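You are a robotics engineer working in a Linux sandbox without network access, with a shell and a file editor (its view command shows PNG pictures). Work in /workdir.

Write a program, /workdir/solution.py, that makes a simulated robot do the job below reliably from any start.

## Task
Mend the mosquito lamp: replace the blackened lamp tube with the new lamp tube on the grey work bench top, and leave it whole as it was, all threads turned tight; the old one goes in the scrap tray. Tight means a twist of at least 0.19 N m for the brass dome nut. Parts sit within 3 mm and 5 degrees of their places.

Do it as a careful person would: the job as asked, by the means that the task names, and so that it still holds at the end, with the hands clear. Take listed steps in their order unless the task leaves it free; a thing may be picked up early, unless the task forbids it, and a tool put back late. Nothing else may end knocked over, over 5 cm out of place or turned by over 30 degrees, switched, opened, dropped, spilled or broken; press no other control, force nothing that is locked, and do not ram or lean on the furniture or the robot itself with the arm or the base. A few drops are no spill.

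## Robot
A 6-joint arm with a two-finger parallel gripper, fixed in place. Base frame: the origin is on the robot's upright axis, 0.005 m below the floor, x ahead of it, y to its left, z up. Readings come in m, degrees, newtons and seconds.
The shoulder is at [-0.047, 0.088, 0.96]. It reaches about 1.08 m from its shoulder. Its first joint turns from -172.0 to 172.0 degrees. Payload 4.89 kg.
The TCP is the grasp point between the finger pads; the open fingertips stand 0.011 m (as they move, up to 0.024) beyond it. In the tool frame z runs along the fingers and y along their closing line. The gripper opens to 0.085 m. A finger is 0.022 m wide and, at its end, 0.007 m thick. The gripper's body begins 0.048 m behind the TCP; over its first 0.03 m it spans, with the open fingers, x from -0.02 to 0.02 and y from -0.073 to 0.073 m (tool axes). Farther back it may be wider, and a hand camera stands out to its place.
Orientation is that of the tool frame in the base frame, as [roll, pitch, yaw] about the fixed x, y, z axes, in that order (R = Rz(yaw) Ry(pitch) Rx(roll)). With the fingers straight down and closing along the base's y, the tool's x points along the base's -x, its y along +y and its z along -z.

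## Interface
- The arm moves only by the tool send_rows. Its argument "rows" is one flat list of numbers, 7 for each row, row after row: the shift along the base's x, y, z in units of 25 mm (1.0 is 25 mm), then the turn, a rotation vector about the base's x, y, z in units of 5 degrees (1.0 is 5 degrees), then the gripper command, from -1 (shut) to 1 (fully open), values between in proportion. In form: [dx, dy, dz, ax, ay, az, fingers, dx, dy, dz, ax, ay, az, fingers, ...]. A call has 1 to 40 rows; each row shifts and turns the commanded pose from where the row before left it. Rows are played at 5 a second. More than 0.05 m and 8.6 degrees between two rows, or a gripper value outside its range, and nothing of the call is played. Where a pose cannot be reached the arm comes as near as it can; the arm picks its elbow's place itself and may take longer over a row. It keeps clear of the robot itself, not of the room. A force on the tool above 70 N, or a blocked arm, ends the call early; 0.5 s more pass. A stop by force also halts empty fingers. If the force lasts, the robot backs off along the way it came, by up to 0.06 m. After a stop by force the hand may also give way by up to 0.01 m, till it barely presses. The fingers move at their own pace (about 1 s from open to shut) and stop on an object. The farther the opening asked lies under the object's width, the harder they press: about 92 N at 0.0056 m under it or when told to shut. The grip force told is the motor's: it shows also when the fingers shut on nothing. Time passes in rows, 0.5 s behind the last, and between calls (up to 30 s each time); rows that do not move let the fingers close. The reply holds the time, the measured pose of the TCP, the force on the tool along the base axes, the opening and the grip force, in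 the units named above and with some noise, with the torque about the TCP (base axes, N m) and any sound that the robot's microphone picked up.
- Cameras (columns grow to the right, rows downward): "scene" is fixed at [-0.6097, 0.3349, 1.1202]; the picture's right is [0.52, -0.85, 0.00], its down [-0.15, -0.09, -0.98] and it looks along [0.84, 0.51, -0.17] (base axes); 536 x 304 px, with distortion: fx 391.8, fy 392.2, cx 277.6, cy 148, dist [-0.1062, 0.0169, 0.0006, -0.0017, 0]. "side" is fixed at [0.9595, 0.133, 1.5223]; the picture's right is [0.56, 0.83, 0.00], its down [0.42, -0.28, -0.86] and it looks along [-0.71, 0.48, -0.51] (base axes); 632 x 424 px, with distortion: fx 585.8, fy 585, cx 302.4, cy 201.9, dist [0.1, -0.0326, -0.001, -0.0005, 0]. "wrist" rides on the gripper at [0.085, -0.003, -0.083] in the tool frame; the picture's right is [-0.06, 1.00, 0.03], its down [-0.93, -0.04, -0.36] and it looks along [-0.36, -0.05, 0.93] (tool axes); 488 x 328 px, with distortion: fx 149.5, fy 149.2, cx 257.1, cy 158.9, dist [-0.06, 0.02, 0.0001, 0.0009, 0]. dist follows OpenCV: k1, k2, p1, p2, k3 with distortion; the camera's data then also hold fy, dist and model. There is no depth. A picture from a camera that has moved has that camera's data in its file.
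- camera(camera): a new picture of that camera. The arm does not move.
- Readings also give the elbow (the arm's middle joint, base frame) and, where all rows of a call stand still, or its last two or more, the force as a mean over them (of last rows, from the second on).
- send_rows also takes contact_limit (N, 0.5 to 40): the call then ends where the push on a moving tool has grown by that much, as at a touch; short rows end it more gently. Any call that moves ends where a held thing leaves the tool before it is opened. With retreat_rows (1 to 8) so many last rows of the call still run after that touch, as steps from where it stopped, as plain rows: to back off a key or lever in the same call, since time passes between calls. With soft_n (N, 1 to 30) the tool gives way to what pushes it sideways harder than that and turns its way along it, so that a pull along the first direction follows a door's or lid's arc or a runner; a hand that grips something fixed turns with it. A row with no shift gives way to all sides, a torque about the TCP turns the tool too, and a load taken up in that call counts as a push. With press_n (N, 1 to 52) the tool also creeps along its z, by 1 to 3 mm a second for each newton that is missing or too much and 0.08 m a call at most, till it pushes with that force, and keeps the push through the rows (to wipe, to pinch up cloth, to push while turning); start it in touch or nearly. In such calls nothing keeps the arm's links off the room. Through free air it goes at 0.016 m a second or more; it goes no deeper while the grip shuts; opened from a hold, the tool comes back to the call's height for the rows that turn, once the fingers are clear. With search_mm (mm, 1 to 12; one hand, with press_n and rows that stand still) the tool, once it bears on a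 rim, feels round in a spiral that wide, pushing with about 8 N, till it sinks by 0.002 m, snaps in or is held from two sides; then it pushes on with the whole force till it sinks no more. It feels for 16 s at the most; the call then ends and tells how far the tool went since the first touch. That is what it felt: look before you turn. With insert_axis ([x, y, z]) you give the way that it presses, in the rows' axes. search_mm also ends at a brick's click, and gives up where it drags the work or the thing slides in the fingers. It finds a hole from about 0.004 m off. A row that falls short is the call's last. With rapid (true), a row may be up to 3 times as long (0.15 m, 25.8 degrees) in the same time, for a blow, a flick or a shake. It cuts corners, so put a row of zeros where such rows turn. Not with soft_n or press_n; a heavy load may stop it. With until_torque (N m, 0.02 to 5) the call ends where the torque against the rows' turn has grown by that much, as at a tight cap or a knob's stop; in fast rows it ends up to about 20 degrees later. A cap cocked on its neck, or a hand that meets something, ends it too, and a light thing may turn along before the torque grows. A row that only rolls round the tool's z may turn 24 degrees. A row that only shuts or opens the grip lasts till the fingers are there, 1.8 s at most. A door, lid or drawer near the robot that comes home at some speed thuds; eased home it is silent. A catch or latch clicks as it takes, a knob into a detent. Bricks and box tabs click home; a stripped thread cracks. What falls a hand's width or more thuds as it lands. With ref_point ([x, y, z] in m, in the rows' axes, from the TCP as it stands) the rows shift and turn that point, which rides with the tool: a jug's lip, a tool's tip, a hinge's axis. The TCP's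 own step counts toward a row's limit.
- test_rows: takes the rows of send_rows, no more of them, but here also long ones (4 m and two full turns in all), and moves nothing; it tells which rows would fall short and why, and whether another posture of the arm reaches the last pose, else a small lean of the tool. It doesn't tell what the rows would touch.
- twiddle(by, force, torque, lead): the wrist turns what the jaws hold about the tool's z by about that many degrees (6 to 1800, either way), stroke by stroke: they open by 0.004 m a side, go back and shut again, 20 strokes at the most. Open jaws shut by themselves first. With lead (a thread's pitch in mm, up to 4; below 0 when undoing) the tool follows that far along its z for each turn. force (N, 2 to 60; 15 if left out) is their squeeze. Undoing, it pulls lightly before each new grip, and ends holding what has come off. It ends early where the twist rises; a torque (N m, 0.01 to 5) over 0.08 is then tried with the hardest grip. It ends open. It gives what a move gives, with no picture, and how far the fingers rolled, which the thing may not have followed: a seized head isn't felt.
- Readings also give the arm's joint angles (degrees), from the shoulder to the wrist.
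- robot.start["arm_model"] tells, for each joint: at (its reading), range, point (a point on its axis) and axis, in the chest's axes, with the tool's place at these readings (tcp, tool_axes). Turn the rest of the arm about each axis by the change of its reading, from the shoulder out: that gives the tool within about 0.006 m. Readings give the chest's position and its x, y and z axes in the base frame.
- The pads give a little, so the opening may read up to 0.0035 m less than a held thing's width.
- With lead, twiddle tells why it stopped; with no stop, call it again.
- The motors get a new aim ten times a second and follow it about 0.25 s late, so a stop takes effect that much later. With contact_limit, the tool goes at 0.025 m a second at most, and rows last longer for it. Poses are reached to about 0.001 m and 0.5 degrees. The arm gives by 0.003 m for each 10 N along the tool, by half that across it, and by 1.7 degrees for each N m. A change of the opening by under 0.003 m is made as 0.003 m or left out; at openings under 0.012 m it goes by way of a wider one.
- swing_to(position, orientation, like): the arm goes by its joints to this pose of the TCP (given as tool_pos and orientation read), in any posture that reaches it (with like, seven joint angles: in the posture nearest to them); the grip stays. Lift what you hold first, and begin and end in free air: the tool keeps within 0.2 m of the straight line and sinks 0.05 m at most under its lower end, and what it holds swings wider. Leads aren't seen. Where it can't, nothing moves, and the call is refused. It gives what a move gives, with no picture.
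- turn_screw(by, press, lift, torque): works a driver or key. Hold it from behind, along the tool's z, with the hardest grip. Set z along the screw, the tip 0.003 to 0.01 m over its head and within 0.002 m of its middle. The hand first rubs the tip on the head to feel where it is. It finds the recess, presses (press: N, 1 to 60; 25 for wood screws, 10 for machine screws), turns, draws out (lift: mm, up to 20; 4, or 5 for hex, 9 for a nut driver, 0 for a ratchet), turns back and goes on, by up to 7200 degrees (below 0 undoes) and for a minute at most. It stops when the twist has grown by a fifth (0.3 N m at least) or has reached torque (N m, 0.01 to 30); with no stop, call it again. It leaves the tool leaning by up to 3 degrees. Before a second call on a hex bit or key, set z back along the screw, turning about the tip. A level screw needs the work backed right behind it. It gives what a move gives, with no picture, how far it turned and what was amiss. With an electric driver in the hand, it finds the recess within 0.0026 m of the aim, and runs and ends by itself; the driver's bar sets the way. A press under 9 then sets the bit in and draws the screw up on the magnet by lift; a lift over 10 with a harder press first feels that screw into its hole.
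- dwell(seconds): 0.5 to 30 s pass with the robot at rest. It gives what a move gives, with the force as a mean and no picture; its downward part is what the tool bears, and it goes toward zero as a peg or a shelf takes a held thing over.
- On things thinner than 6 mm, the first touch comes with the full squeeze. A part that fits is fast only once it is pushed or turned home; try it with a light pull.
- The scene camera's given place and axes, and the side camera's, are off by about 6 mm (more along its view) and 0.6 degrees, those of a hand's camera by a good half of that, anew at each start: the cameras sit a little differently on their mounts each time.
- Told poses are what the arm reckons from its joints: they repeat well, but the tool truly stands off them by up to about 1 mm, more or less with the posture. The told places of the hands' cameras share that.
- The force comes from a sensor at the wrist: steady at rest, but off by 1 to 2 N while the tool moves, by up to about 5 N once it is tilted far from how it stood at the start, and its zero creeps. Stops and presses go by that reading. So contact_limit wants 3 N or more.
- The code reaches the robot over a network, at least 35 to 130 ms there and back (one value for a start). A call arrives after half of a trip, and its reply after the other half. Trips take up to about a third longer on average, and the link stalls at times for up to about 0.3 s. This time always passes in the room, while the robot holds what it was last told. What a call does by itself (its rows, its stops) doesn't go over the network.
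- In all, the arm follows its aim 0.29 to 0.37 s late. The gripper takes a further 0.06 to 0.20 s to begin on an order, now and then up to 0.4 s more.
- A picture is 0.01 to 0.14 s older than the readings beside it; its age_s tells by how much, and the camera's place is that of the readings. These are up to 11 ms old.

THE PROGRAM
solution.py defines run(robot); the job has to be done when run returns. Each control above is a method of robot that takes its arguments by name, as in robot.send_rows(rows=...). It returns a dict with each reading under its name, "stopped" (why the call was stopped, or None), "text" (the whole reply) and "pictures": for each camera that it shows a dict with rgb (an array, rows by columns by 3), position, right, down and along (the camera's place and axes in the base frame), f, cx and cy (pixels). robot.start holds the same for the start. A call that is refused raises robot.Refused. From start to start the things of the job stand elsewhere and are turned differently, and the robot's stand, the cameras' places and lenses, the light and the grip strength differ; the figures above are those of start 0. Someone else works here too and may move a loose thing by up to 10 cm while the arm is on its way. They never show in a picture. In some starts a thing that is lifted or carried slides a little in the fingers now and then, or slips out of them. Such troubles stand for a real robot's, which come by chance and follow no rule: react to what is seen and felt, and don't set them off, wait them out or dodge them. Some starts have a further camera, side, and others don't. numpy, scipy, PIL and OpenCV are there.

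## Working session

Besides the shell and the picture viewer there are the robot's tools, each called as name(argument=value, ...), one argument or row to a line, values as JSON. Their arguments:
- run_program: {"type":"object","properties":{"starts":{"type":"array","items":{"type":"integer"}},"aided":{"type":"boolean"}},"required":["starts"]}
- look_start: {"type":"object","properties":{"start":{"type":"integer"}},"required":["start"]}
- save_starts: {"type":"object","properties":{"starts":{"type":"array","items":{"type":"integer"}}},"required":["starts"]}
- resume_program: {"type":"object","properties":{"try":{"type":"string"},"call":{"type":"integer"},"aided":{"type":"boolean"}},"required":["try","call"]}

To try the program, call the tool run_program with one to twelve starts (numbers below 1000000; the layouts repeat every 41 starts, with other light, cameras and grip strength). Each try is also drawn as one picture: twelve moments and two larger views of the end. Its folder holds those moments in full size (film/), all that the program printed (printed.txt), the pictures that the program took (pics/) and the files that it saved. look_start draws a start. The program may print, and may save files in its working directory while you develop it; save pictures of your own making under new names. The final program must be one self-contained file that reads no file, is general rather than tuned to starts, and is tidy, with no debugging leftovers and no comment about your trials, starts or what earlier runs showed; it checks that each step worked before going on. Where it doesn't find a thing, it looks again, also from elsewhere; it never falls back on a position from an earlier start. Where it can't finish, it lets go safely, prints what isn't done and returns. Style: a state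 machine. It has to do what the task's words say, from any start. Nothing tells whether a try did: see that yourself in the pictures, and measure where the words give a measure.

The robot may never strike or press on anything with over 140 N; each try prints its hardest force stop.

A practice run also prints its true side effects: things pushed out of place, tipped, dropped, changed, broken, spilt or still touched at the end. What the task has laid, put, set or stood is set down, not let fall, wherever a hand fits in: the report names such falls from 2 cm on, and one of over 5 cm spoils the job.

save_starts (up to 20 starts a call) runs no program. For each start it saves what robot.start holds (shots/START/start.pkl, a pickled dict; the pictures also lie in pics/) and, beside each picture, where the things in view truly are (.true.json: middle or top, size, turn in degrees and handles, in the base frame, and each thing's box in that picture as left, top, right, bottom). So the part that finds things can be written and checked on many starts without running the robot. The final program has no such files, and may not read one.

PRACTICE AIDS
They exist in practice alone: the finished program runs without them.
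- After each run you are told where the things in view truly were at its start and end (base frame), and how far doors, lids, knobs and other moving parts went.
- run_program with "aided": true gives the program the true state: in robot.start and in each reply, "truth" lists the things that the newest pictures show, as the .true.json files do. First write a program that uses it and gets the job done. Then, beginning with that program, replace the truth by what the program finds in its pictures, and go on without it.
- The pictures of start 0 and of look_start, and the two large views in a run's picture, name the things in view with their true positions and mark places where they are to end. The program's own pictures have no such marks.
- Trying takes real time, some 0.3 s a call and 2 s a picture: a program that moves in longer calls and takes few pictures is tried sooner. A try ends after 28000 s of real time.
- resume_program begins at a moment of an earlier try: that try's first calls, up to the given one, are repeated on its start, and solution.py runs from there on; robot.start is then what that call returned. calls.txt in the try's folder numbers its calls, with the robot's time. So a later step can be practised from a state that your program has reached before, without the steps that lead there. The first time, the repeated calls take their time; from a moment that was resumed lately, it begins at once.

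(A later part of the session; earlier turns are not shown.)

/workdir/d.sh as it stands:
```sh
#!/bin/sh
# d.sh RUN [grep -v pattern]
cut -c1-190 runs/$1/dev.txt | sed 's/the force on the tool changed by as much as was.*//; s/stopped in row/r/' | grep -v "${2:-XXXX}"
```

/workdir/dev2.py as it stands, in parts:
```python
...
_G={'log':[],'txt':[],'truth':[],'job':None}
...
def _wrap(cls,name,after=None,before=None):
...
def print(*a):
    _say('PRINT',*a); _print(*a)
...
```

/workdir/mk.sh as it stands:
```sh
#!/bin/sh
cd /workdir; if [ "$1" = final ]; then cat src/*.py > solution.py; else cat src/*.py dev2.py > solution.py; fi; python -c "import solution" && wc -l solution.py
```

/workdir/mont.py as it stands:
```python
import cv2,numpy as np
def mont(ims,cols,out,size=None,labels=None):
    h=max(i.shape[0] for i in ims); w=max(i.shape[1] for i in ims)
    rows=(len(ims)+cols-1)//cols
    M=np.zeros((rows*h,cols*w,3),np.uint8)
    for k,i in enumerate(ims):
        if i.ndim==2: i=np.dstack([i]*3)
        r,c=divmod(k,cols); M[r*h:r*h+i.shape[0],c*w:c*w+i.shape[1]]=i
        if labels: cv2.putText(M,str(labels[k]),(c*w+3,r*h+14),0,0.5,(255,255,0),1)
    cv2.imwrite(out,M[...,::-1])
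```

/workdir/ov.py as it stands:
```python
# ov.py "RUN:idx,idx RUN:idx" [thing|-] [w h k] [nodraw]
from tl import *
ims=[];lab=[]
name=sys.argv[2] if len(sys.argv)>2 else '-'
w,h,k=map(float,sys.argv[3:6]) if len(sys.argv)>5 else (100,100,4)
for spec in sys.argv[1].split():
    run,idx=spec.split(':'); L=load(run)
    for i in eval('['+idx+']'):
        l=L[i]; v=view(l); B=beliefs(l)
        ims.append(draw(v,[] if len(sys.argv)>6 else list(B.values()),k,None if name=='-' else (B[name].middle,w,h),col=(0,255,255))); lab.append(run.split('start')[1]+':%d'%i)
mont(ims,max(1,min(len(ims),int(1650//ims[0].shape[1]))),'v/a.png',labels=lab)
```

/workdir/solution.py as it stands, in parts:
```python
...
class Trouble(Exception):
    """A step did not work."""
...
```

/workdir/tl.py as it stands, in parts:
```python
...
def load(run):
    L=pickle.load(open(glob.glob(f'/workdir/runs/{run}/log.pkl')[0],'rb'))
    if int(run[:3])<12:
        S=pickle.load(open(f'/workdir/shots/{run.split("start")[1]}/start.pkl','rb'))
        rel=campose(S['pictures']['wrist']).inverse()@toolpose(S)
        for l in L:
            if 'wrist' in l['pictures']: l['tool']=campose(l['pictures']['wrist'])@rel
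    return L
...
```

View /workdir/runs/031_start29/film.png

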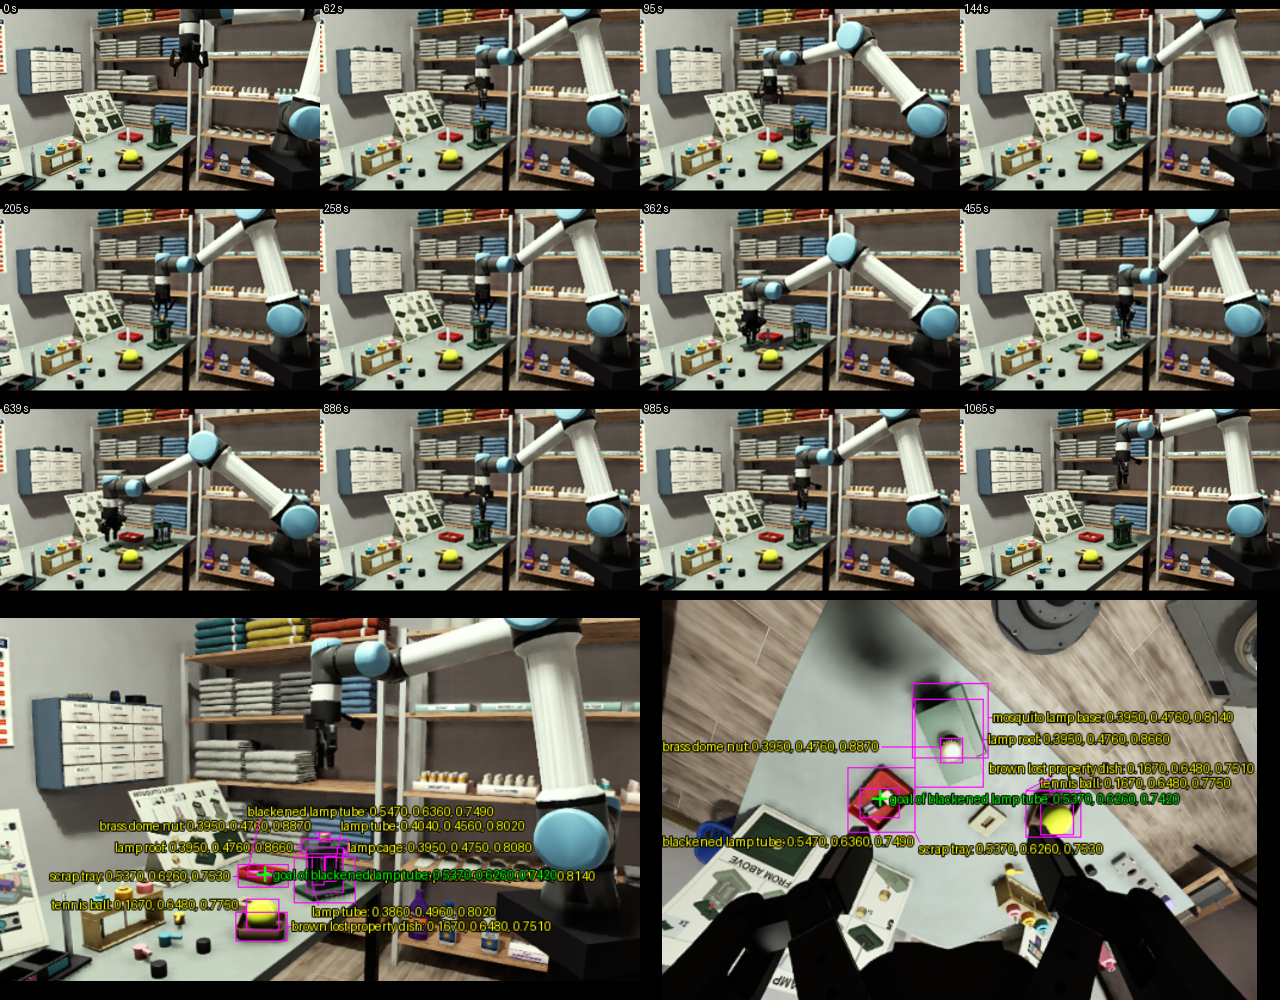

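```bash
cd /workdir && ./d.sh 031_start85 | sed -n '/STATE fit_new_tube/,/STATE fit_roof/p' | cut -c1-200;  ./d.sh 031_start89 | sed -n '/STATE fit_roof/,$p' | grep -v END| cut -c1-170; python ov.py "031_start85:44,45,46,47" - 0 0 1.6
```

```text
 433.5 #186 STATE fit_new_tube
 442.6 #190   recognise new tube pic 37 2 0.71/0.70@0 0.42/0.55@5 0.37/0.54@1 0.35/0.56@2 ERR[-0.4 -0.2 -0.7] yaw -1.0 tilt 0.0/0
 450.5 #193   confirm new tube pic 38 0.71 0.71/0.88@0 d [-0.2 -0.2] -0.3 ERR[-0.6 -0.4 -0.7] yaw -1.3 tilt 0.0/0
 463.1 #200   close new tube gap-w -0.2 21.1 [-0.16  0.52  0.62] j6 -10
 473.4 #204   study new tube pic 39 0.76 0.78 0.78 0.69 0.52 0.49 0.49 0.48 ERR[0.3 -0.4 -0.4] yaw -4.4 tilt 0.2/0 SLID [-0.0 -0.0 0.0] [0.0 0.0 -5.1] -> ERR[0.3 -0.4 -0.4] yaw 0.6 tilt 0.2/
 473.4 #204   confirm lamp base pic 39 0.79 0.79/0.47@0 0.63/0.43@26 d [0.2 0.0] -0.2 ERR[-0.1 -0.2 -0.7] yaw 0.5 tilt 0.0/0
 481.9 #207   study new tube pic 40 0.72 0.73 0.73 0.55 0.44 0.44 0.45 0.41 ERR[-0.4 0.1 -0.4] yaw 0.9 tilt 0.2/0 
 483.8 #209       stop r 20: 
 488.2 #209     touch True bottom 20.0 seat [0.4 -0.1 -0.4]
 490.6 #210     press [0.13 0.06 3.56] [0.4 -0.1 -0.4]
 490.6 #211   study new tube pic 41 0.72 0.73 0.73 0.58 0.64 0.58 0.59 0.59 ERR[0.3 0.3 0.3] yaw -0.2 tilt 0.2/0 
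 496.0 #215   confirm lamp base pic 42 0.77 0.77/0.17@0 0.47/0.21@28 d [-0.4 0.6] 0.1 ERR[-0.7 0.4 -0.7] yaw 0.6 tilt 0.0/0
 496.0 #215   confirm new tube pic 42 0.69 0.70/0.80@0 d [0.1 0.0] 0.4 ERR[-0.7 0.0 0.7] yaw 0.1 tilt 0.0/0
 496.0 #215 STATE fit_cage
 504.4 #219   recognise cage pic 44 2 0.67/0.83@0 0.44/0.47@18 0.44/0.59@22 0.41/0.50@23 ERR[-0.5 0.6 -1.2] yaw -0.4 tilt 0.0/0
 512.1 #222   confirm cage pic 45 0.68 0.68/0.83@0 0.43/0.48@20 d [0.3 -0.4] 0.1 ERR[-0.2 0.2 -1.2] yaw -0.2 tilt 0.0/0
 526.2 #229   close cage gap-w -0.0 27.4 [0.07 0.22 0.76] j6 -6
 537.2 #234   study cage pic 46 0.45 0.47 0.45 0.42 0.81 0.81 0.81 0.81 ERR[-0.2 -0.6 26.6] yaw 0.7 tilt 0.6/1 SLID [-1.7 -0.1 29.8] [0.1 -0.3 -0.0] -> ERR[-0.4 0.8 -3.2] yaw 0.7 tilt 0.9/1
 537.2 #234   confirm lamp base pic 46 0.70 0.70/0.56@0 0.40/0.61@28 d [-0.3 0.1] 0.3 ERR[-0.6 -0.1 -0.7] yaw 0.9 tilt 0.0/0
 544.5 #237   study cage pic 47 0.78 0.78 0.76 0.76 0.54 0.54 0.52 0.53 ERR[-0.6 0.8 -2.7] yaw 0.7 tilt 0.4/0 
 549.9 #242       stop r 8: 
 552.2 #242     touch True bottom 31.9 seat [-0.6 -0.6 12.1]
 554.5 #243     press [-0.25 -1.1   3.  ] [-0.4 -0.5 12.0]
 554.5 #244       stop r 8: it sank and bears again, or is held from two sides;  [-0.3, 0.3, 1.2] z 0.1464 
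 559.6 #244     search [-0.39 -0.5   2.44] [1.2 0.4 -1.9]
 561.9 #245     press [-0.68  0.02  3.11] [1.2 0.2 -1.9]
 561.9 #246   study cage pic 48 0.76 0.78 0.78 0.64 0.57 0.56 0.55 0.56 ERR[-0.2 0.9 -3.2] yaw 0.5 tilt 0.6/1 
 566.9 #250   confirm lamp base pic 49 0.67 0.67/0.36@0 0.45/0.31@29 d [-0.3 0.4] -0.2 ERR[-0.6 0.1 -0.7] yaw 0.7 tilt 0.0/0
 566.9 #250   confirm cage pic 49 0.66 0.66/0.87@0 0.48/0.81@17 d [-0.4 0.3] -0.4 ERR[0.3 0.1 -0.3] yaw 0.3 tilt 0.0/0
 566.9 #250 STATE fit_roof
 620.7 #281 STATE fit_roof
 628.5 #285   recognise roof pic 51 2 0.57/0.89@0 0.32/0.29@193 0.29/0.71@18 0.25/0.68@22 ERR[0.3 -0.8 -0.5] yaw -1.1 tilt 0.0/0
 639.4 #288   confirm roof pic 52 0.63 0.63/0.99@0 0.34/0.72@19 d [0.6 0.5] 0.7 ERR[0.9 -0.2 -0.5] yaw -0.4 tilt 0.0/0
 648.8 #293   close roof gap-w -0.2 19.2 [0.3  0.78 0.65] j6 -121
 659.9 #298   study roof pic 53 0.58 0.62 0.62 0.62 0.26 0.20 0.21 0.21 ERR[1.2 -0.3 -0.5] yaw -0.2 tilt 0.1/0 
 659.9 #298   confirm lamp base pic 53 0.59 0.60/0.42@0 0.51/0.32@33 d [0.2 -0.1] 0.4 ERR[1.0 -0.3 -0.2] yaw 0.3 tilt 0.0/0
 663.7 #301   study roof pic 54 0.61 0.62 0.62 0.62 0.30 0.19 0.26 0.27 ERR[1.1 -0.5 -1.0] yaw -0.9 tilt 0.1/0 
 668.8 #306       stop r 31: 
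 675.5 #306     touch True bottom 129.0 seat [0.4 0.2 4.7]
 677.8 #307     press [1.16 1.43 3.5 ] [0.3 0.2 4.5]
 677.8 #308       stop r 8: it sank and bears again, or is held from two sides;  [1.6, 1.4, -0.2] z 0.1627 
 683.1 #308     search [0.32 0.84 4.02] [-0.8 -0.4 4.4]
 689.5 #312   study roof pic 55 0.61 0.62 0.62 0.60 0.27 0.21 0.20 0.22 ERR[0.7 0.0 -0.2] yaw -0.7 tilt 0.1/1 
 689.5 #312   confirm lamp base pic 55 0.59 0.59/0.39@0 0.39/0.29@32 d [0.5 0.1] 0.2 ERR[1.3 -0.1 -0.2] yaw 0.4 tilt 0.0/0
 693.3 #315   study roof pic 56 0.61 0.62 0.63 0.63 0.28 0.23 0.19 0.30 ERR[0.7 -0.2 -0.9] yaw -0.8 tilt 0.1/1 
 695.0 #317       stop r 38: 
 703.2 #317     touch True bottom 123.9 seat [0.0 0.3 -0.4]
 705.5 #318     press [0.86 0.65 3.19] [0.0 0.3 -0.5]
 705.5 #319   study roof pic 57 0.61 0.64 0.64 0.64 0.21 0.17 0.17 0.22 ERR[0.8 0.1 -0.7] yaw -0.6 tilt 0.2/0 
 710.2 #323   confirm lamp base pic 58 0.62 0.62/0.92@0 0.32/0.88@28 d [-0.0 0.2] 0.5 ERR[0.9 0.0 -0.2] yaw 0.9 tilt 0.0/0
 710.2 #323   confirm roof pic 58 0.59 0.59/0.89@0 0.34/0.72@22 d [-0.1 0.1] 0.0 ERR[0.7 -0.1 -0.2] yaw -0.0 tilt 0.0/0
 710.2 #323 STATE fit_nut
 718.6 #327   recognise dome nut pic 60 2 0.62/0.50@0 0.60/0.53@1 0.07/0.00@215 ERR[1.4 -1.0 -1.2] yaw 0.0 tilt 0.0/0
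 730.4 #330   confirm dome nut pic 61 0.64 0.64/0.60@0 d [-0.1 -0.3] 0.0 ERR[1.3 -1.3 -1.2] yaw 0.0 tilt 0.0/0
 739.7 #335   close dome nut gap-w 0.7 19.7 [0.56 1.25 0.96] j6 -63
 750.2 #340   study dome nut pic 62 0.58 0.58 0.52 0.30 0.32 0.30 0.30 0.26 ERR[0.9 -0.5 -0.3] yaw 0.0 tilt 0.3/0 
 750.2 #340   confirm lamp base pic 62 0.70 0.70/0.97@0 0.32/0.78@32 d [-0.3 0.1] -0.0 ERR[0.6 -0.1 -0.2] yaw 0.9 tilt 0.0/0
 753.5 #343   study dome nut pic 63 0.61 0.62 0.62 0.30 0.30 0.39 0.32 0.27 ERR[1.0 -0.6 -0.4] yaw 0.0 tilt 0.3/0 
 755.2 #345       stop r 9: 
 757.5 #345     touch True bottom 154.5 seat [-0.3 -0.3 0.5]
 759.8 #346     press [-0.58  0.44  2.95] [-0.2 -0.3 0.2]
 759.8 #347   study dome nut pic 64 0.55 0.56 0.55 0.32 0.26 0.25 0.00 0.00 ERR[0.8 -0.6 0.0] yaw 0.0 tilt 0.2/0 
 764.2 #351   confirm lamp base pic 65 0.72 0.72/0.84@0 0.32/0.81@27 d [-0.3 0.4] -0.1 ERR[0.6 0.2 -0.2] yaw 0.9 tilt 0.0/0
 764.2 #351   confirm dome nut pic 65 0.74 0.74/0.95@0 d [0.3 0.1] 0.0 ERR[1.2 -0.2 -0.2] yaw 0.0 tilt 0.0/0
 764.2 #351 STATE run_nut_down
 767.3 #353   confirm lamp base pic 66 0.63 0.64/0.79@0 0.32/0.82@30 d [0.2 0.1] -0.1 ERR[1.1 -0.1 -0.2] yaw 0.8 tilt 0.0/0
 981.5 #447       stop r 15: the torque grew by the amount asked; the commanded  [0.9, 1.6, 0.7] z 0.1785 
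 985.7 #447   wrench run_down True rise 0.0 axis 0.1 0.0 0.4 0.1 0.2 0.2 0.4 0.0 0.2 0.3 0.2 0.3 0.1 0.3 0.4 0.2 0.2 0.2 0.0 0.3 0.1 0.2 [0.9 1.6 0.7] 19.2 ERR[0.6 -0.2 -
 989.1 #449 STATE tighten_nut
 991.2 #451   confirm lamp base pic 67 0.65 0.65/0.79@0 0.35/0.83@28 d [0.1 0.3] -0.1 ERR[0.7 0.1 -0.2] yaw 0.6 tilt 0.0/0
 996.4 #452   nutyaw -79
1026.4 #474   wrench tighten False rise 0.0 axis 0.0 0.0 0.02/0/0.6 [1.13 0.91 0.64] 0.0 ERR[0.6 -0.2 -0.2] yaw 0.6 tilt 0.0/0
1033.4 #478   recognise lamp base pic 69 2 0.70/0.79@0 0.30/0.70@31 0.30/0.84@27 0.22/0.69@29 ERR[0.6 0.4 -0.2] yaw 0.7 tilt 0.0/0
1036.5 #480   confirm lamp base pic 70 0.63 0.64/0.79@0 0.34/0.83@28 d [0.2 0.7] 0.0 ERR[0.8 0.4 -0.2] yaw 0.7 tilt 0.0/0
1041.7 #481   nutyaw -79
1073.9 #505   wrench tighten False rise 0.0 axis 0.1 0.1 0.00/1/0.2 [1.38 0.54 0.21] 0.2 ERR[0.5 -0.3 -0.2] yaw 0.7 tilt 0.0/0
1080.6 #509   recognise lamp base pic 72 2 0.69/0.78@0 0.29/0.70@30 0.29/0.84@27 0.22/0.64@26 ERR[0.5 0.4 -0.2] yaw 0.7 tilt 0.0/0
1083.5 #511   confirm lamp base pic 73 0.65 0.65/0.78@0 0.34/0.82@29 d [0.1 0.5] 0.0 ERR[0.6 0.2 -0.2] yaw 0.7 tilt 0.0/0
1088.7 #512   nutyaw -84
1106.8 #527       stop r 3: the torque grew by the amount asked; the commanded p [0.8, 1.6, 1.7] z 0.1785 
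1111.5 #529   wrench tighten True rise 0.0 axis 0.0 0.1 0.08/2/0.0 [0.76 1.43 0.22] 0.0 ERR[0.5 -0.2 -0.2] yaw 0.7 tilt 0.0/0
1118.0 #533   recognise lamp base pic 75 2 0.69/0.79@0 0.31/0.70@30 0.29/0.84@27 0.23/0.71@28 ERR[0.6 0.4 -0.2] yaw 0.7 tilt 0.0/0
1121.1 #535   confirm lamp base pic 76 0.66 0.66/0.78@0 0.34/0.82@29 d [0.0 0.3] 0.0 ERR[0.5 0.2 -0.2] yaw 0.7 tilt 0.0/0
1126.4 #536   nutyaw -88
1145.1 #551       stop r 3: the torque grew by the amount asked; the commanded p [0.4, 1.4, 1.2] z 0.1788 
1149.7 #553   wrench tighten True rise 0.0 axis 0.0 0.1 0.04/1/0.3 [ 0.64  0.36 -0.01] 0.0 ERR[0.5 -0.3 -0.2] yaw 0.7 tilt 0.0/0
1156.2 #557   recognise lamp base pic 78 2 0.69/0.78@0 0.30/0.69@30 0.30/0.84@27 0.23/0.70@28 ERR[0.5 0.4 -0.2] yaw 0.7 tilt 0.0/0
1156.2 #557 STATE inspect
1156.2 #558   confirm roof pic 79 0.63 0.63/0.88@0 0.33/0.65@21 d [0.1 0.5] -0.0 ERR[1.5 -0.7 -0.2] yaw -0.3 tilt 0.0/0
1156.2 #558   confirm dome nut pic 79 0.56 0.56/0.50@0 0.45/0.56@7 d [0.5 -0.6] 0.0 ERR[0.9 -0.8 -0.2] yaw 0.0 tilt 0.0/0
1159.9 #559 PRINT The lamp is mended; its nut took a twist of 0.30 N m.
1159.9 #559   nutyaw -91
```

View /workdir/v/a.png

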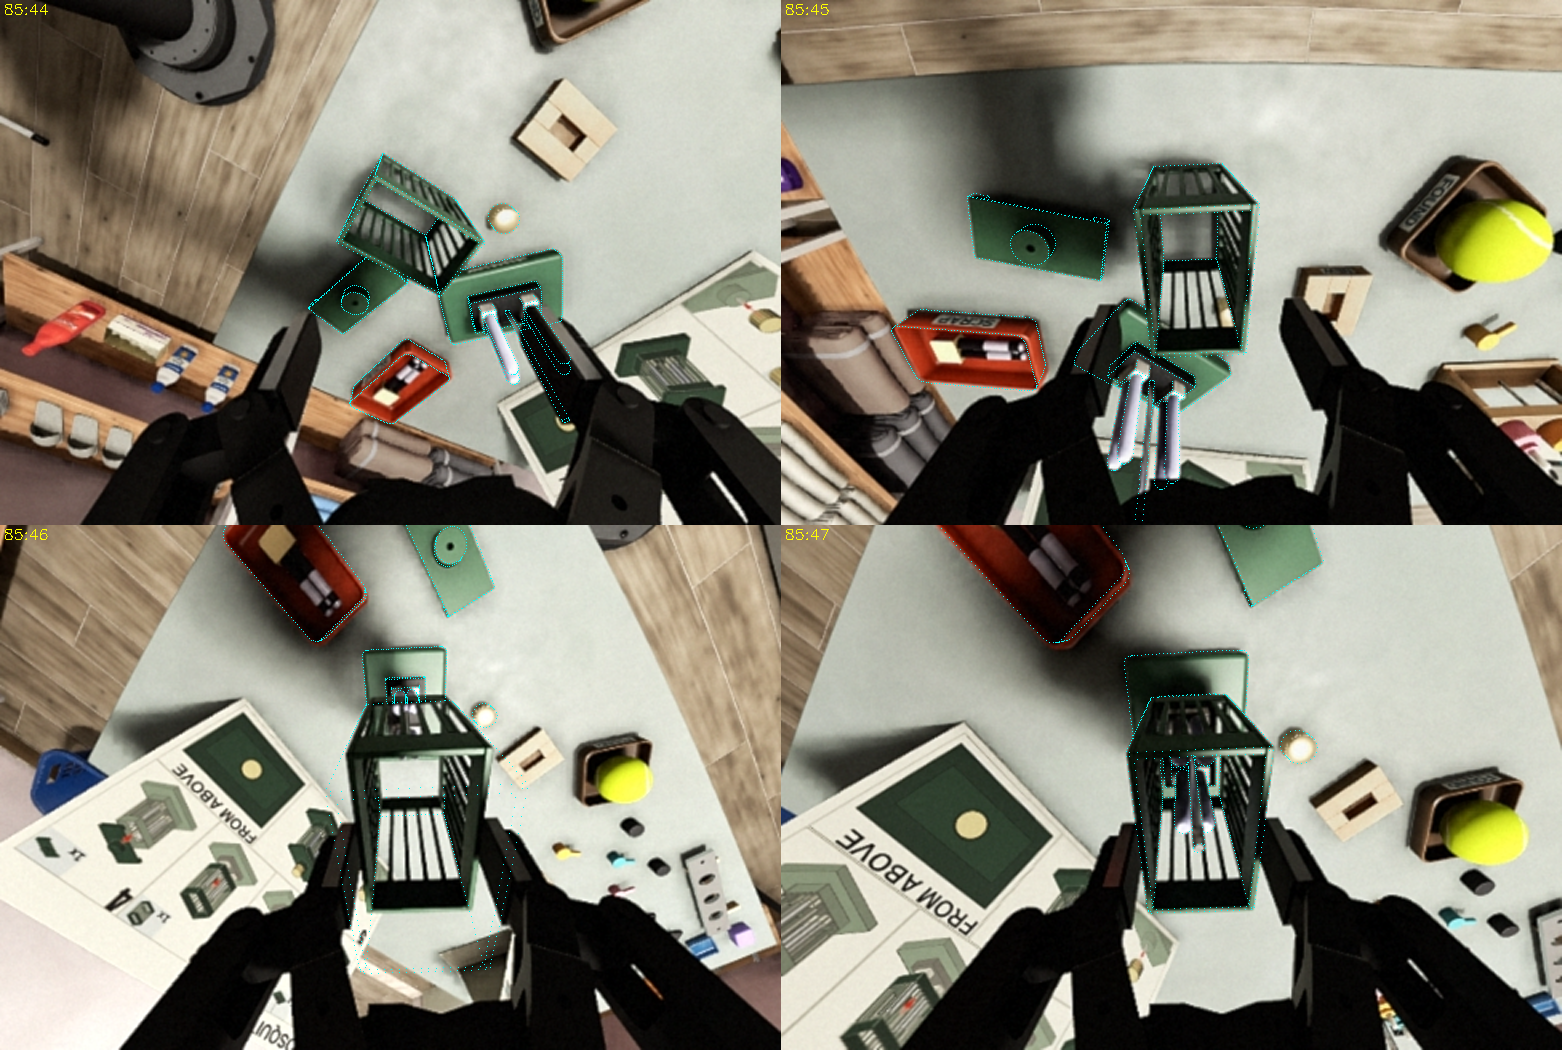

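```bash
cd /workdir && cat > dev3.py <<'E'

# ===== fault injection (practice only)
_G['inj']=Counter()
def _once(key,n=1):
    _G['inj'][key]+=1
    if _G['inj'][key]==n: raise Trouble('INJECTED '+key)
_wrap(Hand,'study',lambda r,s:_once(_G['state']+' '+s.held.name,{'fit_cage':2,'fit_roof':3}.get(_G['state'],1)) if _G['state']!='recover' else None)
_wrap(Wrench,'feel_axis',lambda r,s:_once(_G['state']+' axis',2 if _G['state']=='tighten_nut' else 8))
_wrap(Hand,'close_on',lambda r,s,th,w:_once('close '+th.name) if th.name in('cage','blackened tube') else None)
E
cat src/*.py dev2.py dev3.py > solution.py && python -c "import solution"
```

```text
(no output)
```

```bash
cd /workdir && tail -9 solution.py | cut -c1-120 && ls runs | tail -2
```

```text
# ===== fault injection (practice only)
_G['inj']=Counter()
def _once(key,n=1):
    _G['inj'][key]+=1
    if _G['inj'][key]==n: raise Trouble('INJECTED '+key)
_wrap(Hand,'study',lambda r,s:_once(_G['state']+' '+s.held.name,{'fit_cage':2,'fit_roof':3}.get(_G['state'],1)) if _G['s
_wrap(Wrench,'feel_axis',lambda r,s:_once(_G['state']+' axis',2 if _G['state']=='tighten_nut' else 8))
_wrap(Hand,'close_on',lambda r,s,th,w:_once('close '+th.name) if th.name in('cage','blackened tube') else None)
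031_start92
031_start93
```

run_program(
  starts=[94,95,96,97],
  aided=true,
)

```text
start 94: the program ran to its end; ended at 1684 s after 811 calls; force stops 0; side effects: none; picture: runs/032_start94/film.png
truly, at the start (base frame, m): mosquito lamp base middle [0.28, 0.606, 0.819], turned -11.0 degrees; lamp tube middle [0.15, 0.606, 0.788], turned -39.0 degrees; lamp tube middle [0.259, 0.61, 0.807], turned -11.0 degrees; lamp cage middle [0.28, 0.606, 0.814], turned -11.0 degrees; lamp roof middle [0.28, 0.606, 0.873], turned -11.0 degrees; brass dome nut middle [0.28, 0.606, 0.896], turned -30.0 degrees; blackened lamp tube middle [0.302, 0.602, 0.807], turned -11.0 degrees; scrap tray top [0.346, 0.763, 0.745], turned 5.0 degrees; tennis ball middle [-0.113, 0.727, 0.778], turned -35.0 degrees; brown lost property dish middle [-0.113, 0.727, 0.753], turned -35.0 degrees; thumb nut middle [-0.23, 0.698, 0.751], turned 21.0 degrees; yellow pump head middle [-0.172, 0.803, 0.752], turned 4.0 degrees; pink pump middle [-0.171, 0.918, 0.803], turned -11.0 degrees
truly, at the end (base frame, m): mosquito lamp base middle [0.28, 0.606, 0.819], turned -11.0 degrees; lamp tube middle [0.302, 0.602, 0.807], turned -12.0 degrees; lamp tube middle [0.259, 0.61, 0.807], turned -11.0 degrees; lamp cage middle [0.281, 0.606, 0.814], turned -11.0 degrees; lamp roof middle [0.28, 0.606, 0.873], turned -8.0 degrees; brass dome nut middle [0.28, 0.606, 0.895], turned -25.0 degrees; blackened lamp tube middle [0.342, 0.761, 0.752], turned -175.0 degrees; scrap tray top [0.347, 0.763, 0.745], turned 5.0 degrees; scrap tray middle [0.347, 0.763, 0.754], turned 5.0 degrees
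remove_nut: INJECTED remove_nut axis
remove_nut: INJECTED remove_nut dome nut
remove_roof: INJECTED remove_roof roof
remove_cage: INJECTED close cage
remove_cage: INJECTED remove_cage cage
scrap_old_tube: INJECTED close blackened tube
scrap_old_tube: INJECTED scrap_old_tube blackened tube
fit_new_tube: INJECTED fit_new_tube new tube
fit_cage: INJECTED fit_cage cage
fit_roof: INJECTED fit_roof roof
fit_nut: INJECTED fit_nut dome nut
run_nut_down: INJECTED run_nut_down axis
tighten_nut: INJECTED tighten_nut axis
The lamp is mended; its nut took a twist of 0.30 N m.

start 95: the program ran to its end; ended at 1661 s after 772 calls; force stops 0; side effects: none; picture: runs/032_start95/film.png
truly, at the start (base frame, m): mosquito lamp base middle [0.45, 0.499, 0.814], turned -50.0 degrees; lamp tube middle [0.333, 0.607, 0.781], turned -35.0 degrees; lamp tube middle [0.436, 0.516, 0.801], turned -50.0 degrees; lamp cage middle [0.45, 0.499, 0.808], turned -50.0 degrees; lamp roof middle [0.45, 0.499, 0.87], turned -50.0 degrees; brass dome nut middle [0.45, 0.499, 0.892], turned -50.0 degrees; blackened lamp tube middle [0.465, 0.481, 0.801], turned -50.0 degrees; scrap tray top [0.453, 0.687, 0.736], turned 122.0 degrees; tennis ball middle [0.123, 0.773, 0.769], turned -8.0 degrees; brown lost property dish middle [0.123, 0.773, 0.745], turned -8.0 degrees; scrap tray middle [0.453, 0.687, 0.747], turned 122.0 degrees
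truly, at the end (base frame, m): mosquito lamp base middle [0.451, 0.499, 0.814], turned -50.0 degrees; lamp tube middle [0.465, 0.481, 0.801], turned 130.0 degrees; lamp tube middle [0.436, 0.516, 0.801], turned -50.0 degrees; lamp cage middle [0.451, 0.499, 0.808], turned -51.0 degrees; lamp roof middle [0.45, 0.498, 0.87], turned -50.0 degrees; brass dome nut middle [0.451, 0.499, 0.892], turned -152.0 degrees; blackened lamp tube middle [0.45, 0.689, 0.744], turned -57.0 degrees; scrap tray top [0.453, 0.687, 0.736], turned 122.0 degrees; scrap tray middle [0.453, 0.687, 0.747], turned 122.0 degrees
remove_nut: INJECTED remove_nut axis
remove_nut: INJECTED remove_nut dome nut
remove_roof: INJECTED remove_roof roof
remove_cage: INJECTED close cage
remove_cage: INJECTED remove_cage cage
scrap_old_tube: INJECTED close blackened tube
scrap_old_tube: INJECTED scrap_old_tube blackened tube
fit_new_tube: INJECTED fit_new_tube new tube
fit_cage: INJECTED fit_cage cage
fit_roof: INJECTED fit_roof roof
fit_nut: INJECTED fit_nut dome nut
run_nut_down: INJECTED run_nut_down axis
tighten_nut: INJECTED tighten_nut axis
The lamp is mended; its nut took a twist of 0.30 N m.

start 96: the program ran to its end; ended at 608 s after 364 calls; force stops 0; side effects: none; picture: runs/032_start96/film.png
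truly, at the start (base frame, m): mosquito lamp base middle [0.219, 0.775, 0.82], turned -7.0 degrees; lamp tube middle [0.085, 0.817, 0.788], turned 58.0 degrees; lamp tube middle [0.196, 0.778, 0.808], turned -7.0 degrees; lamp cage middle [0.219, 0.775, 0.815], turned -7.0 degrees; lamp roof middle [0.219, 0.775, 0.877], turned -7.0 degrees; brass dome nut middle [0.219, 0.775, 0.901], turned -58.0 degrees; blackened lamp tube middle [0.242, 0.772, 0.808], turned -7.0 degrees; scrap tray top [0.224, 0.629, 0.743], turned 114.0 degrees; scrap tray middle [0.224, 0.629, 0.752], turned 114.0 degrees
truly, at the end (base frame, m): mosquito lamp base middle [0.219, 0.775, 0.82], turned -7.0 degrees; lamp tube middle [0.085, 0.817, 0.788], turned 58.0 degrees; lamp tube middle [0.196, 0.778, 0.808], turned -7.0 degrees; lamp cage middle [0.219, 0.775, 0.815], turned -7.0 degrees; lamp roof middle [0.219, 0.775, 0.877], turned -7.0 degrees; brass dome nut middle [0.219, 0.775, 0.901], turned -58.0 degrees; blackened lamp tube middle [0.242, 0.772, 0.808], turned -7.0 degrees; scrap tray top [0.224, 0.629, 0.743], turned 114.0 degrees; scrap tray middle [0.224, 0.629, 0.752], turned 114.0 degrees; lamp leaflet middle [0.222, 1.045, 0.882], turned -19.0 degrees
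survey_bench: the new tube is not to be found
survey_bench: the new tube is not to be found
survey_bench: the new tube is not to be found
survey_bench: the new tube is not to be found
survey_bench: the new tube is not to be found
survey_bench: the new tube is not to be found
Not done: the new tube is not on the lamp; the blackened tube is not in the scrap tray; the dome nut is not tightened

start 97: the program ran to its end; ended at 1687 s after 797 calls; force stops 0; side effects: none; picture: runs/032_start97/film.png
truly, at the start (base frame, m): mosquito lamp base middle [0.014, 0.886, 0.823], turned 2.0 degrees; lamp tube middle [-0.004, 0.779, 0.792], turned 136.0 degrees; lamp tube middle [-0.007, 0.886, 0.811], turned 2.0 degrees; lamp cage middle [0.014, 0.886, 0.818], turned 2.0 degrees; lamp roof middle [0.014, 0.886, 0.877], turned 2.0 degrees; brass dome nut middle [0.014, 0.886, 0.898], turned -128.0 degrees; blackened lamp tube middle [0.036, 0.887, 0.811], turned 2.0 degrees; scrap tray top [0.18, 0.883, 0.749], turned 15.0 degrees; tennis ball middle [-0.327, 0.688, 0.783], turned 7.0 degrees; brown lost property dish middle [-0.327, 0.688, 0.759], turned 7.0 degrees
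truly, at the end (base frame, m): mosquito lamp base middle [0.014, 0.886, 0.823], turned 2.0 degrees; lamp tube middle [0.036, 0.887, 0.811], turned -179.0 degrees; lamp tube middle [-0.007, 0.886, 0.811], turned 2.0 degrees; lamp cage middle [0.014, 0.886, 0.818], turned 2.0 degrees; lamp roof middle [0.015, 0.886, 0.876], turned 2.0 degrees; brass dome nut middle [0.014, 0.886, 0.898], turned 124.0 degrees; blackened lamp tube middle [0.176, 0.88, 0.756], turned -165.0 degrees; scrap tray top [0.18, 0.883, 0.749], turned 15.0 degrees; lamp leaflet middle [-0.039, 1.097, 0.883], turned 3.0 degrees; scrap tray middle [0.18, 0.883, 0.759], turned 15.0 degrees
remove_nut: INJECTED remove_nut axis
remove_nut: INJECTED remove_nut dome nut
remove_roof: INJECTED remove_roof roof
remove_cage: INJECTED close cage
remove_cage: INJECTED remove_cage cage
scrap_old_tube: INJECTED close blackened tube
scrap_old_tube: INJECTED scrap_old_tube blackened tube
fit_new_tube: INJECTED fit_new_tube new tube
fit_cage: INJECTED fit_cage cage
fit_roof: INJECTED fit_roof roof
fit_nut: INJECTED fit_nut dome nut
run_nut_down: INJECTED run_nut_down axis
tighten_nut: INJECTED tighten_nut axis
The lamp is mended; its nut took a twist of 0.30 N m.
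```

```bash
cd /workdir && ./mk.sh; ./d.sh 032_start96 | cut -c1-170 | head -24; python ov.py "032_start96:11,13,17,18" - 0 0 1.6
```

```text
1772 solution.py
   0.0 #0 STATE find_lamp
  37.6 #20   found 0.72/0.83@0 0.42/0.72@4 0.41/0.78@29 0.41/0.78@31 ERR[2.1 -2.0 -0.2] yaw -0.4 tilt 0.0/0
  37.6 #20 STATE measure_lamp
  76.4 #30   confirm lamp base pic 14 0.75 0.75/0.62@0 0.42/0.72@29 d [-0.2 0.1] -0.1 ERR[0.6 0.3 1.0] yaw -0.6 tilt 0.0/0
  79.1 #32       stop r 28: 
  85.3 #32     touch True None
  86.5 #33   lamp ERR[0.8 0.1 0.5] yaw -0.5 tilt 0.0/0 scale 1.021 [3.6 -1.1 0.3] [-0.3 -0.2 0.3]
  86.5 #33 STATE survey_bench
  94.3 #37   recognise scrap tray pic 16 2 0.69/0.83@0 0.45/0.58@23 0.43/0.51@22 0.33/0.63@21 ERR[1.5 -1.0 1.4] yaw -0.5 tilt 0.0/0
 104.0 #41   recognise new tube pic 18 2 0.30/0.28@0 0.29/0.18@11 0.27/0.27@5 0.24/0.19@8 NONE
 119.8 #53   recognise new tube pic 24 6 0.35/0.43@0 0.34/0.41@2 0.34/0.38@6 0.32/0.36@9 NONE
 138.0 #65   recognise new tube pic 30 6 0.34/0.27@0 0.32/0.36@12 0.32/0.33@11 0.31/0.27@9 NONE
 138.0 #65 PRINT survey_bench: the new tube is not to be found
 138.0 #65 STATE recover
 144.4 #68 STATE survey_bench
 187.4 #96   recognise scrap tray pic 44 2 0.72/0.85@0 0.48/0.61@19 0.47/0.60@26 0.32/0.58@19 ERR[1.9 -1.2 1.4] yaw 0.1 tilt 0.0/0
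 196.8 #100   recognise new tube pic 46 2 0.36/0.30@0 0.25/0.23@7 0.19/0.24@4 NONE
 212.4 #112   recognise new tube pic 52 6 0.37/0.45@0 0.37/0.46@4 0.30/0.44@7 NONE
 230.4 #124   recognise new tube pic 58 6 0.33/0.35@0 0.31/0.24@11 0.29/0.25@5 0.26/0.26@9 NONE
 230.4 #124 PRINT survey_bench: the new tube is not to be found
 230.4 #124 STATE recover
 236.9 #127 STATE survey_bench
 279.8 #155   recognise scrap tray pic 72 2 0.70/0.85@0 0.47/0.60@20 0.45/0.59@25 0.36/0.83@15 ERR[1.6 -1.5 1.4] yaw -0.4 tilt 0.0/0
 289.3 #159   recognise new tube pic 74 2 0.33/0.28@0 0.23/0.22@6 0.18/0.20@3 NONE
```

View /workdir/v/a.png

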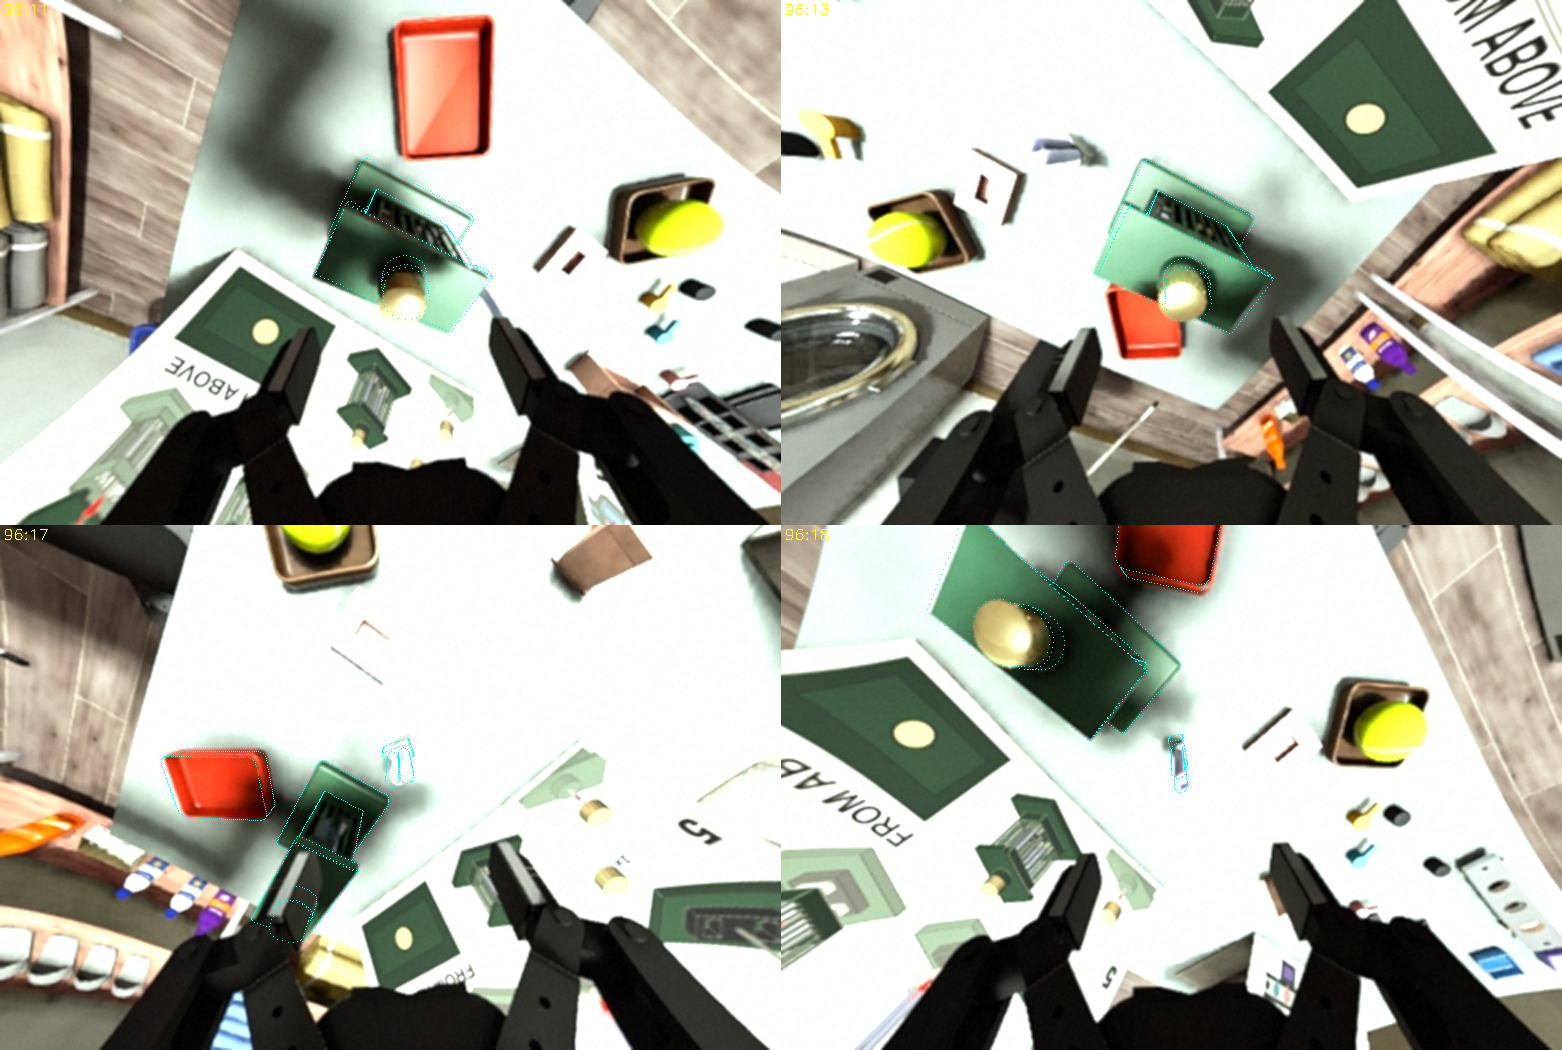

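```bash
cd /workdir && cat > t32.py <<'E'
from tl import *
seen=set(); out=[]
for r in sorted(glob.glob('runs/0[123]*_*'),reverse=True):
    if int(r[5:8])<14 or not glob.glob(r+'/log.pkl'): continue
    s=r.split('start')[1]
    if s in seen: continue
    seen.add(s); L=load(r[5:])
    f=np.mean([(l['pictures']['wrist']['rgb'].min(axis=2)>245).mean() for l in L[10:19] if 'wrist' in l['pictures']])
    st=glob.glob(f'shots/{s}/start.pkl'); f0=(pickle.load(open(st[0],'rb'))['pictures']['wrist']['rgb'].min(axis=2)>245).mean() if st else -1
    import re
    T=open(r+'/dev.txt').read(); m=re.findall(r'recognise new tube pic \d+ \d+ ([\d./]+)',T)
    out.append((round(f,2),round(f0,2),r[5:],m[:2]))
for o in sorted(out,reverse=True)[:14]: print(*o)
print(len(out)); print(sorted((o[3][0],o[2]) for o in out if o[3])[:12])
E
python t32.py; ls shots | wc -l; python ov.py "032_start96:17,18,19,20,21,22,23,24,45,46" "new tube" 80 80 4 nodraw
```

```text
0.34 -1 032_start96 ['0.30/0.28', '0.35/0.43']
0.08 -1 016_start45 ['0.56/0.51', '0.57/0.56']
0.07 -1 032_start97 ['0.60/0.43', '0.63/0.47']
0.06 -1 029_start28 ['0.58/0.41', '0.61/0.42']
0.06 -1 022_start58 ['0.67/0.54', '0.70/0.54']
0.03 0.0 015_start5 ['0.73/0.65', '0.71/0.68']
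0.02 -1 029_start27 ['0.67/0.72', '0.67/0.73']
0.02 -1 024_start42 ['0.63/0.79', '0.64/0.80']
0.01 0.0 016_start17 ['0.71/0.64', '0.71/0.61']
0.01 -1 031_start93 ['0.62/0.68', '0.63/0.72']
0.01 -1 031_start92 ['0.67/0.78', '0.65/0.70']
0.01 -1 031_start85 ['0.67/0.69', '0.71/0.70']
0.01 -1 031_start71 ['0.62/0.79', '0.63/0.82']
0.0 0.0 015_start9 ['0.69/0.69', '0.67/0.72']
58
[('0.30/0.28', '032_start96'), ('0.50/0.60', '022_start56'), ('0.51/0.69', '014_start12'), ('0.51/0.71', '015_start16'), ('0.51/0.80', '029_start26'), ('0.52/0.57', '029_start20'), ('0.52/0.84', '029_start23'), ('0.53/0.77', '031_start30'), ('0.54/0.77', '015_start13'), ('0.55/0.81', '032_start94'), ('0.55/0.82', '024_start41'), ('0.56/0.51', '016_start45')]
20
```

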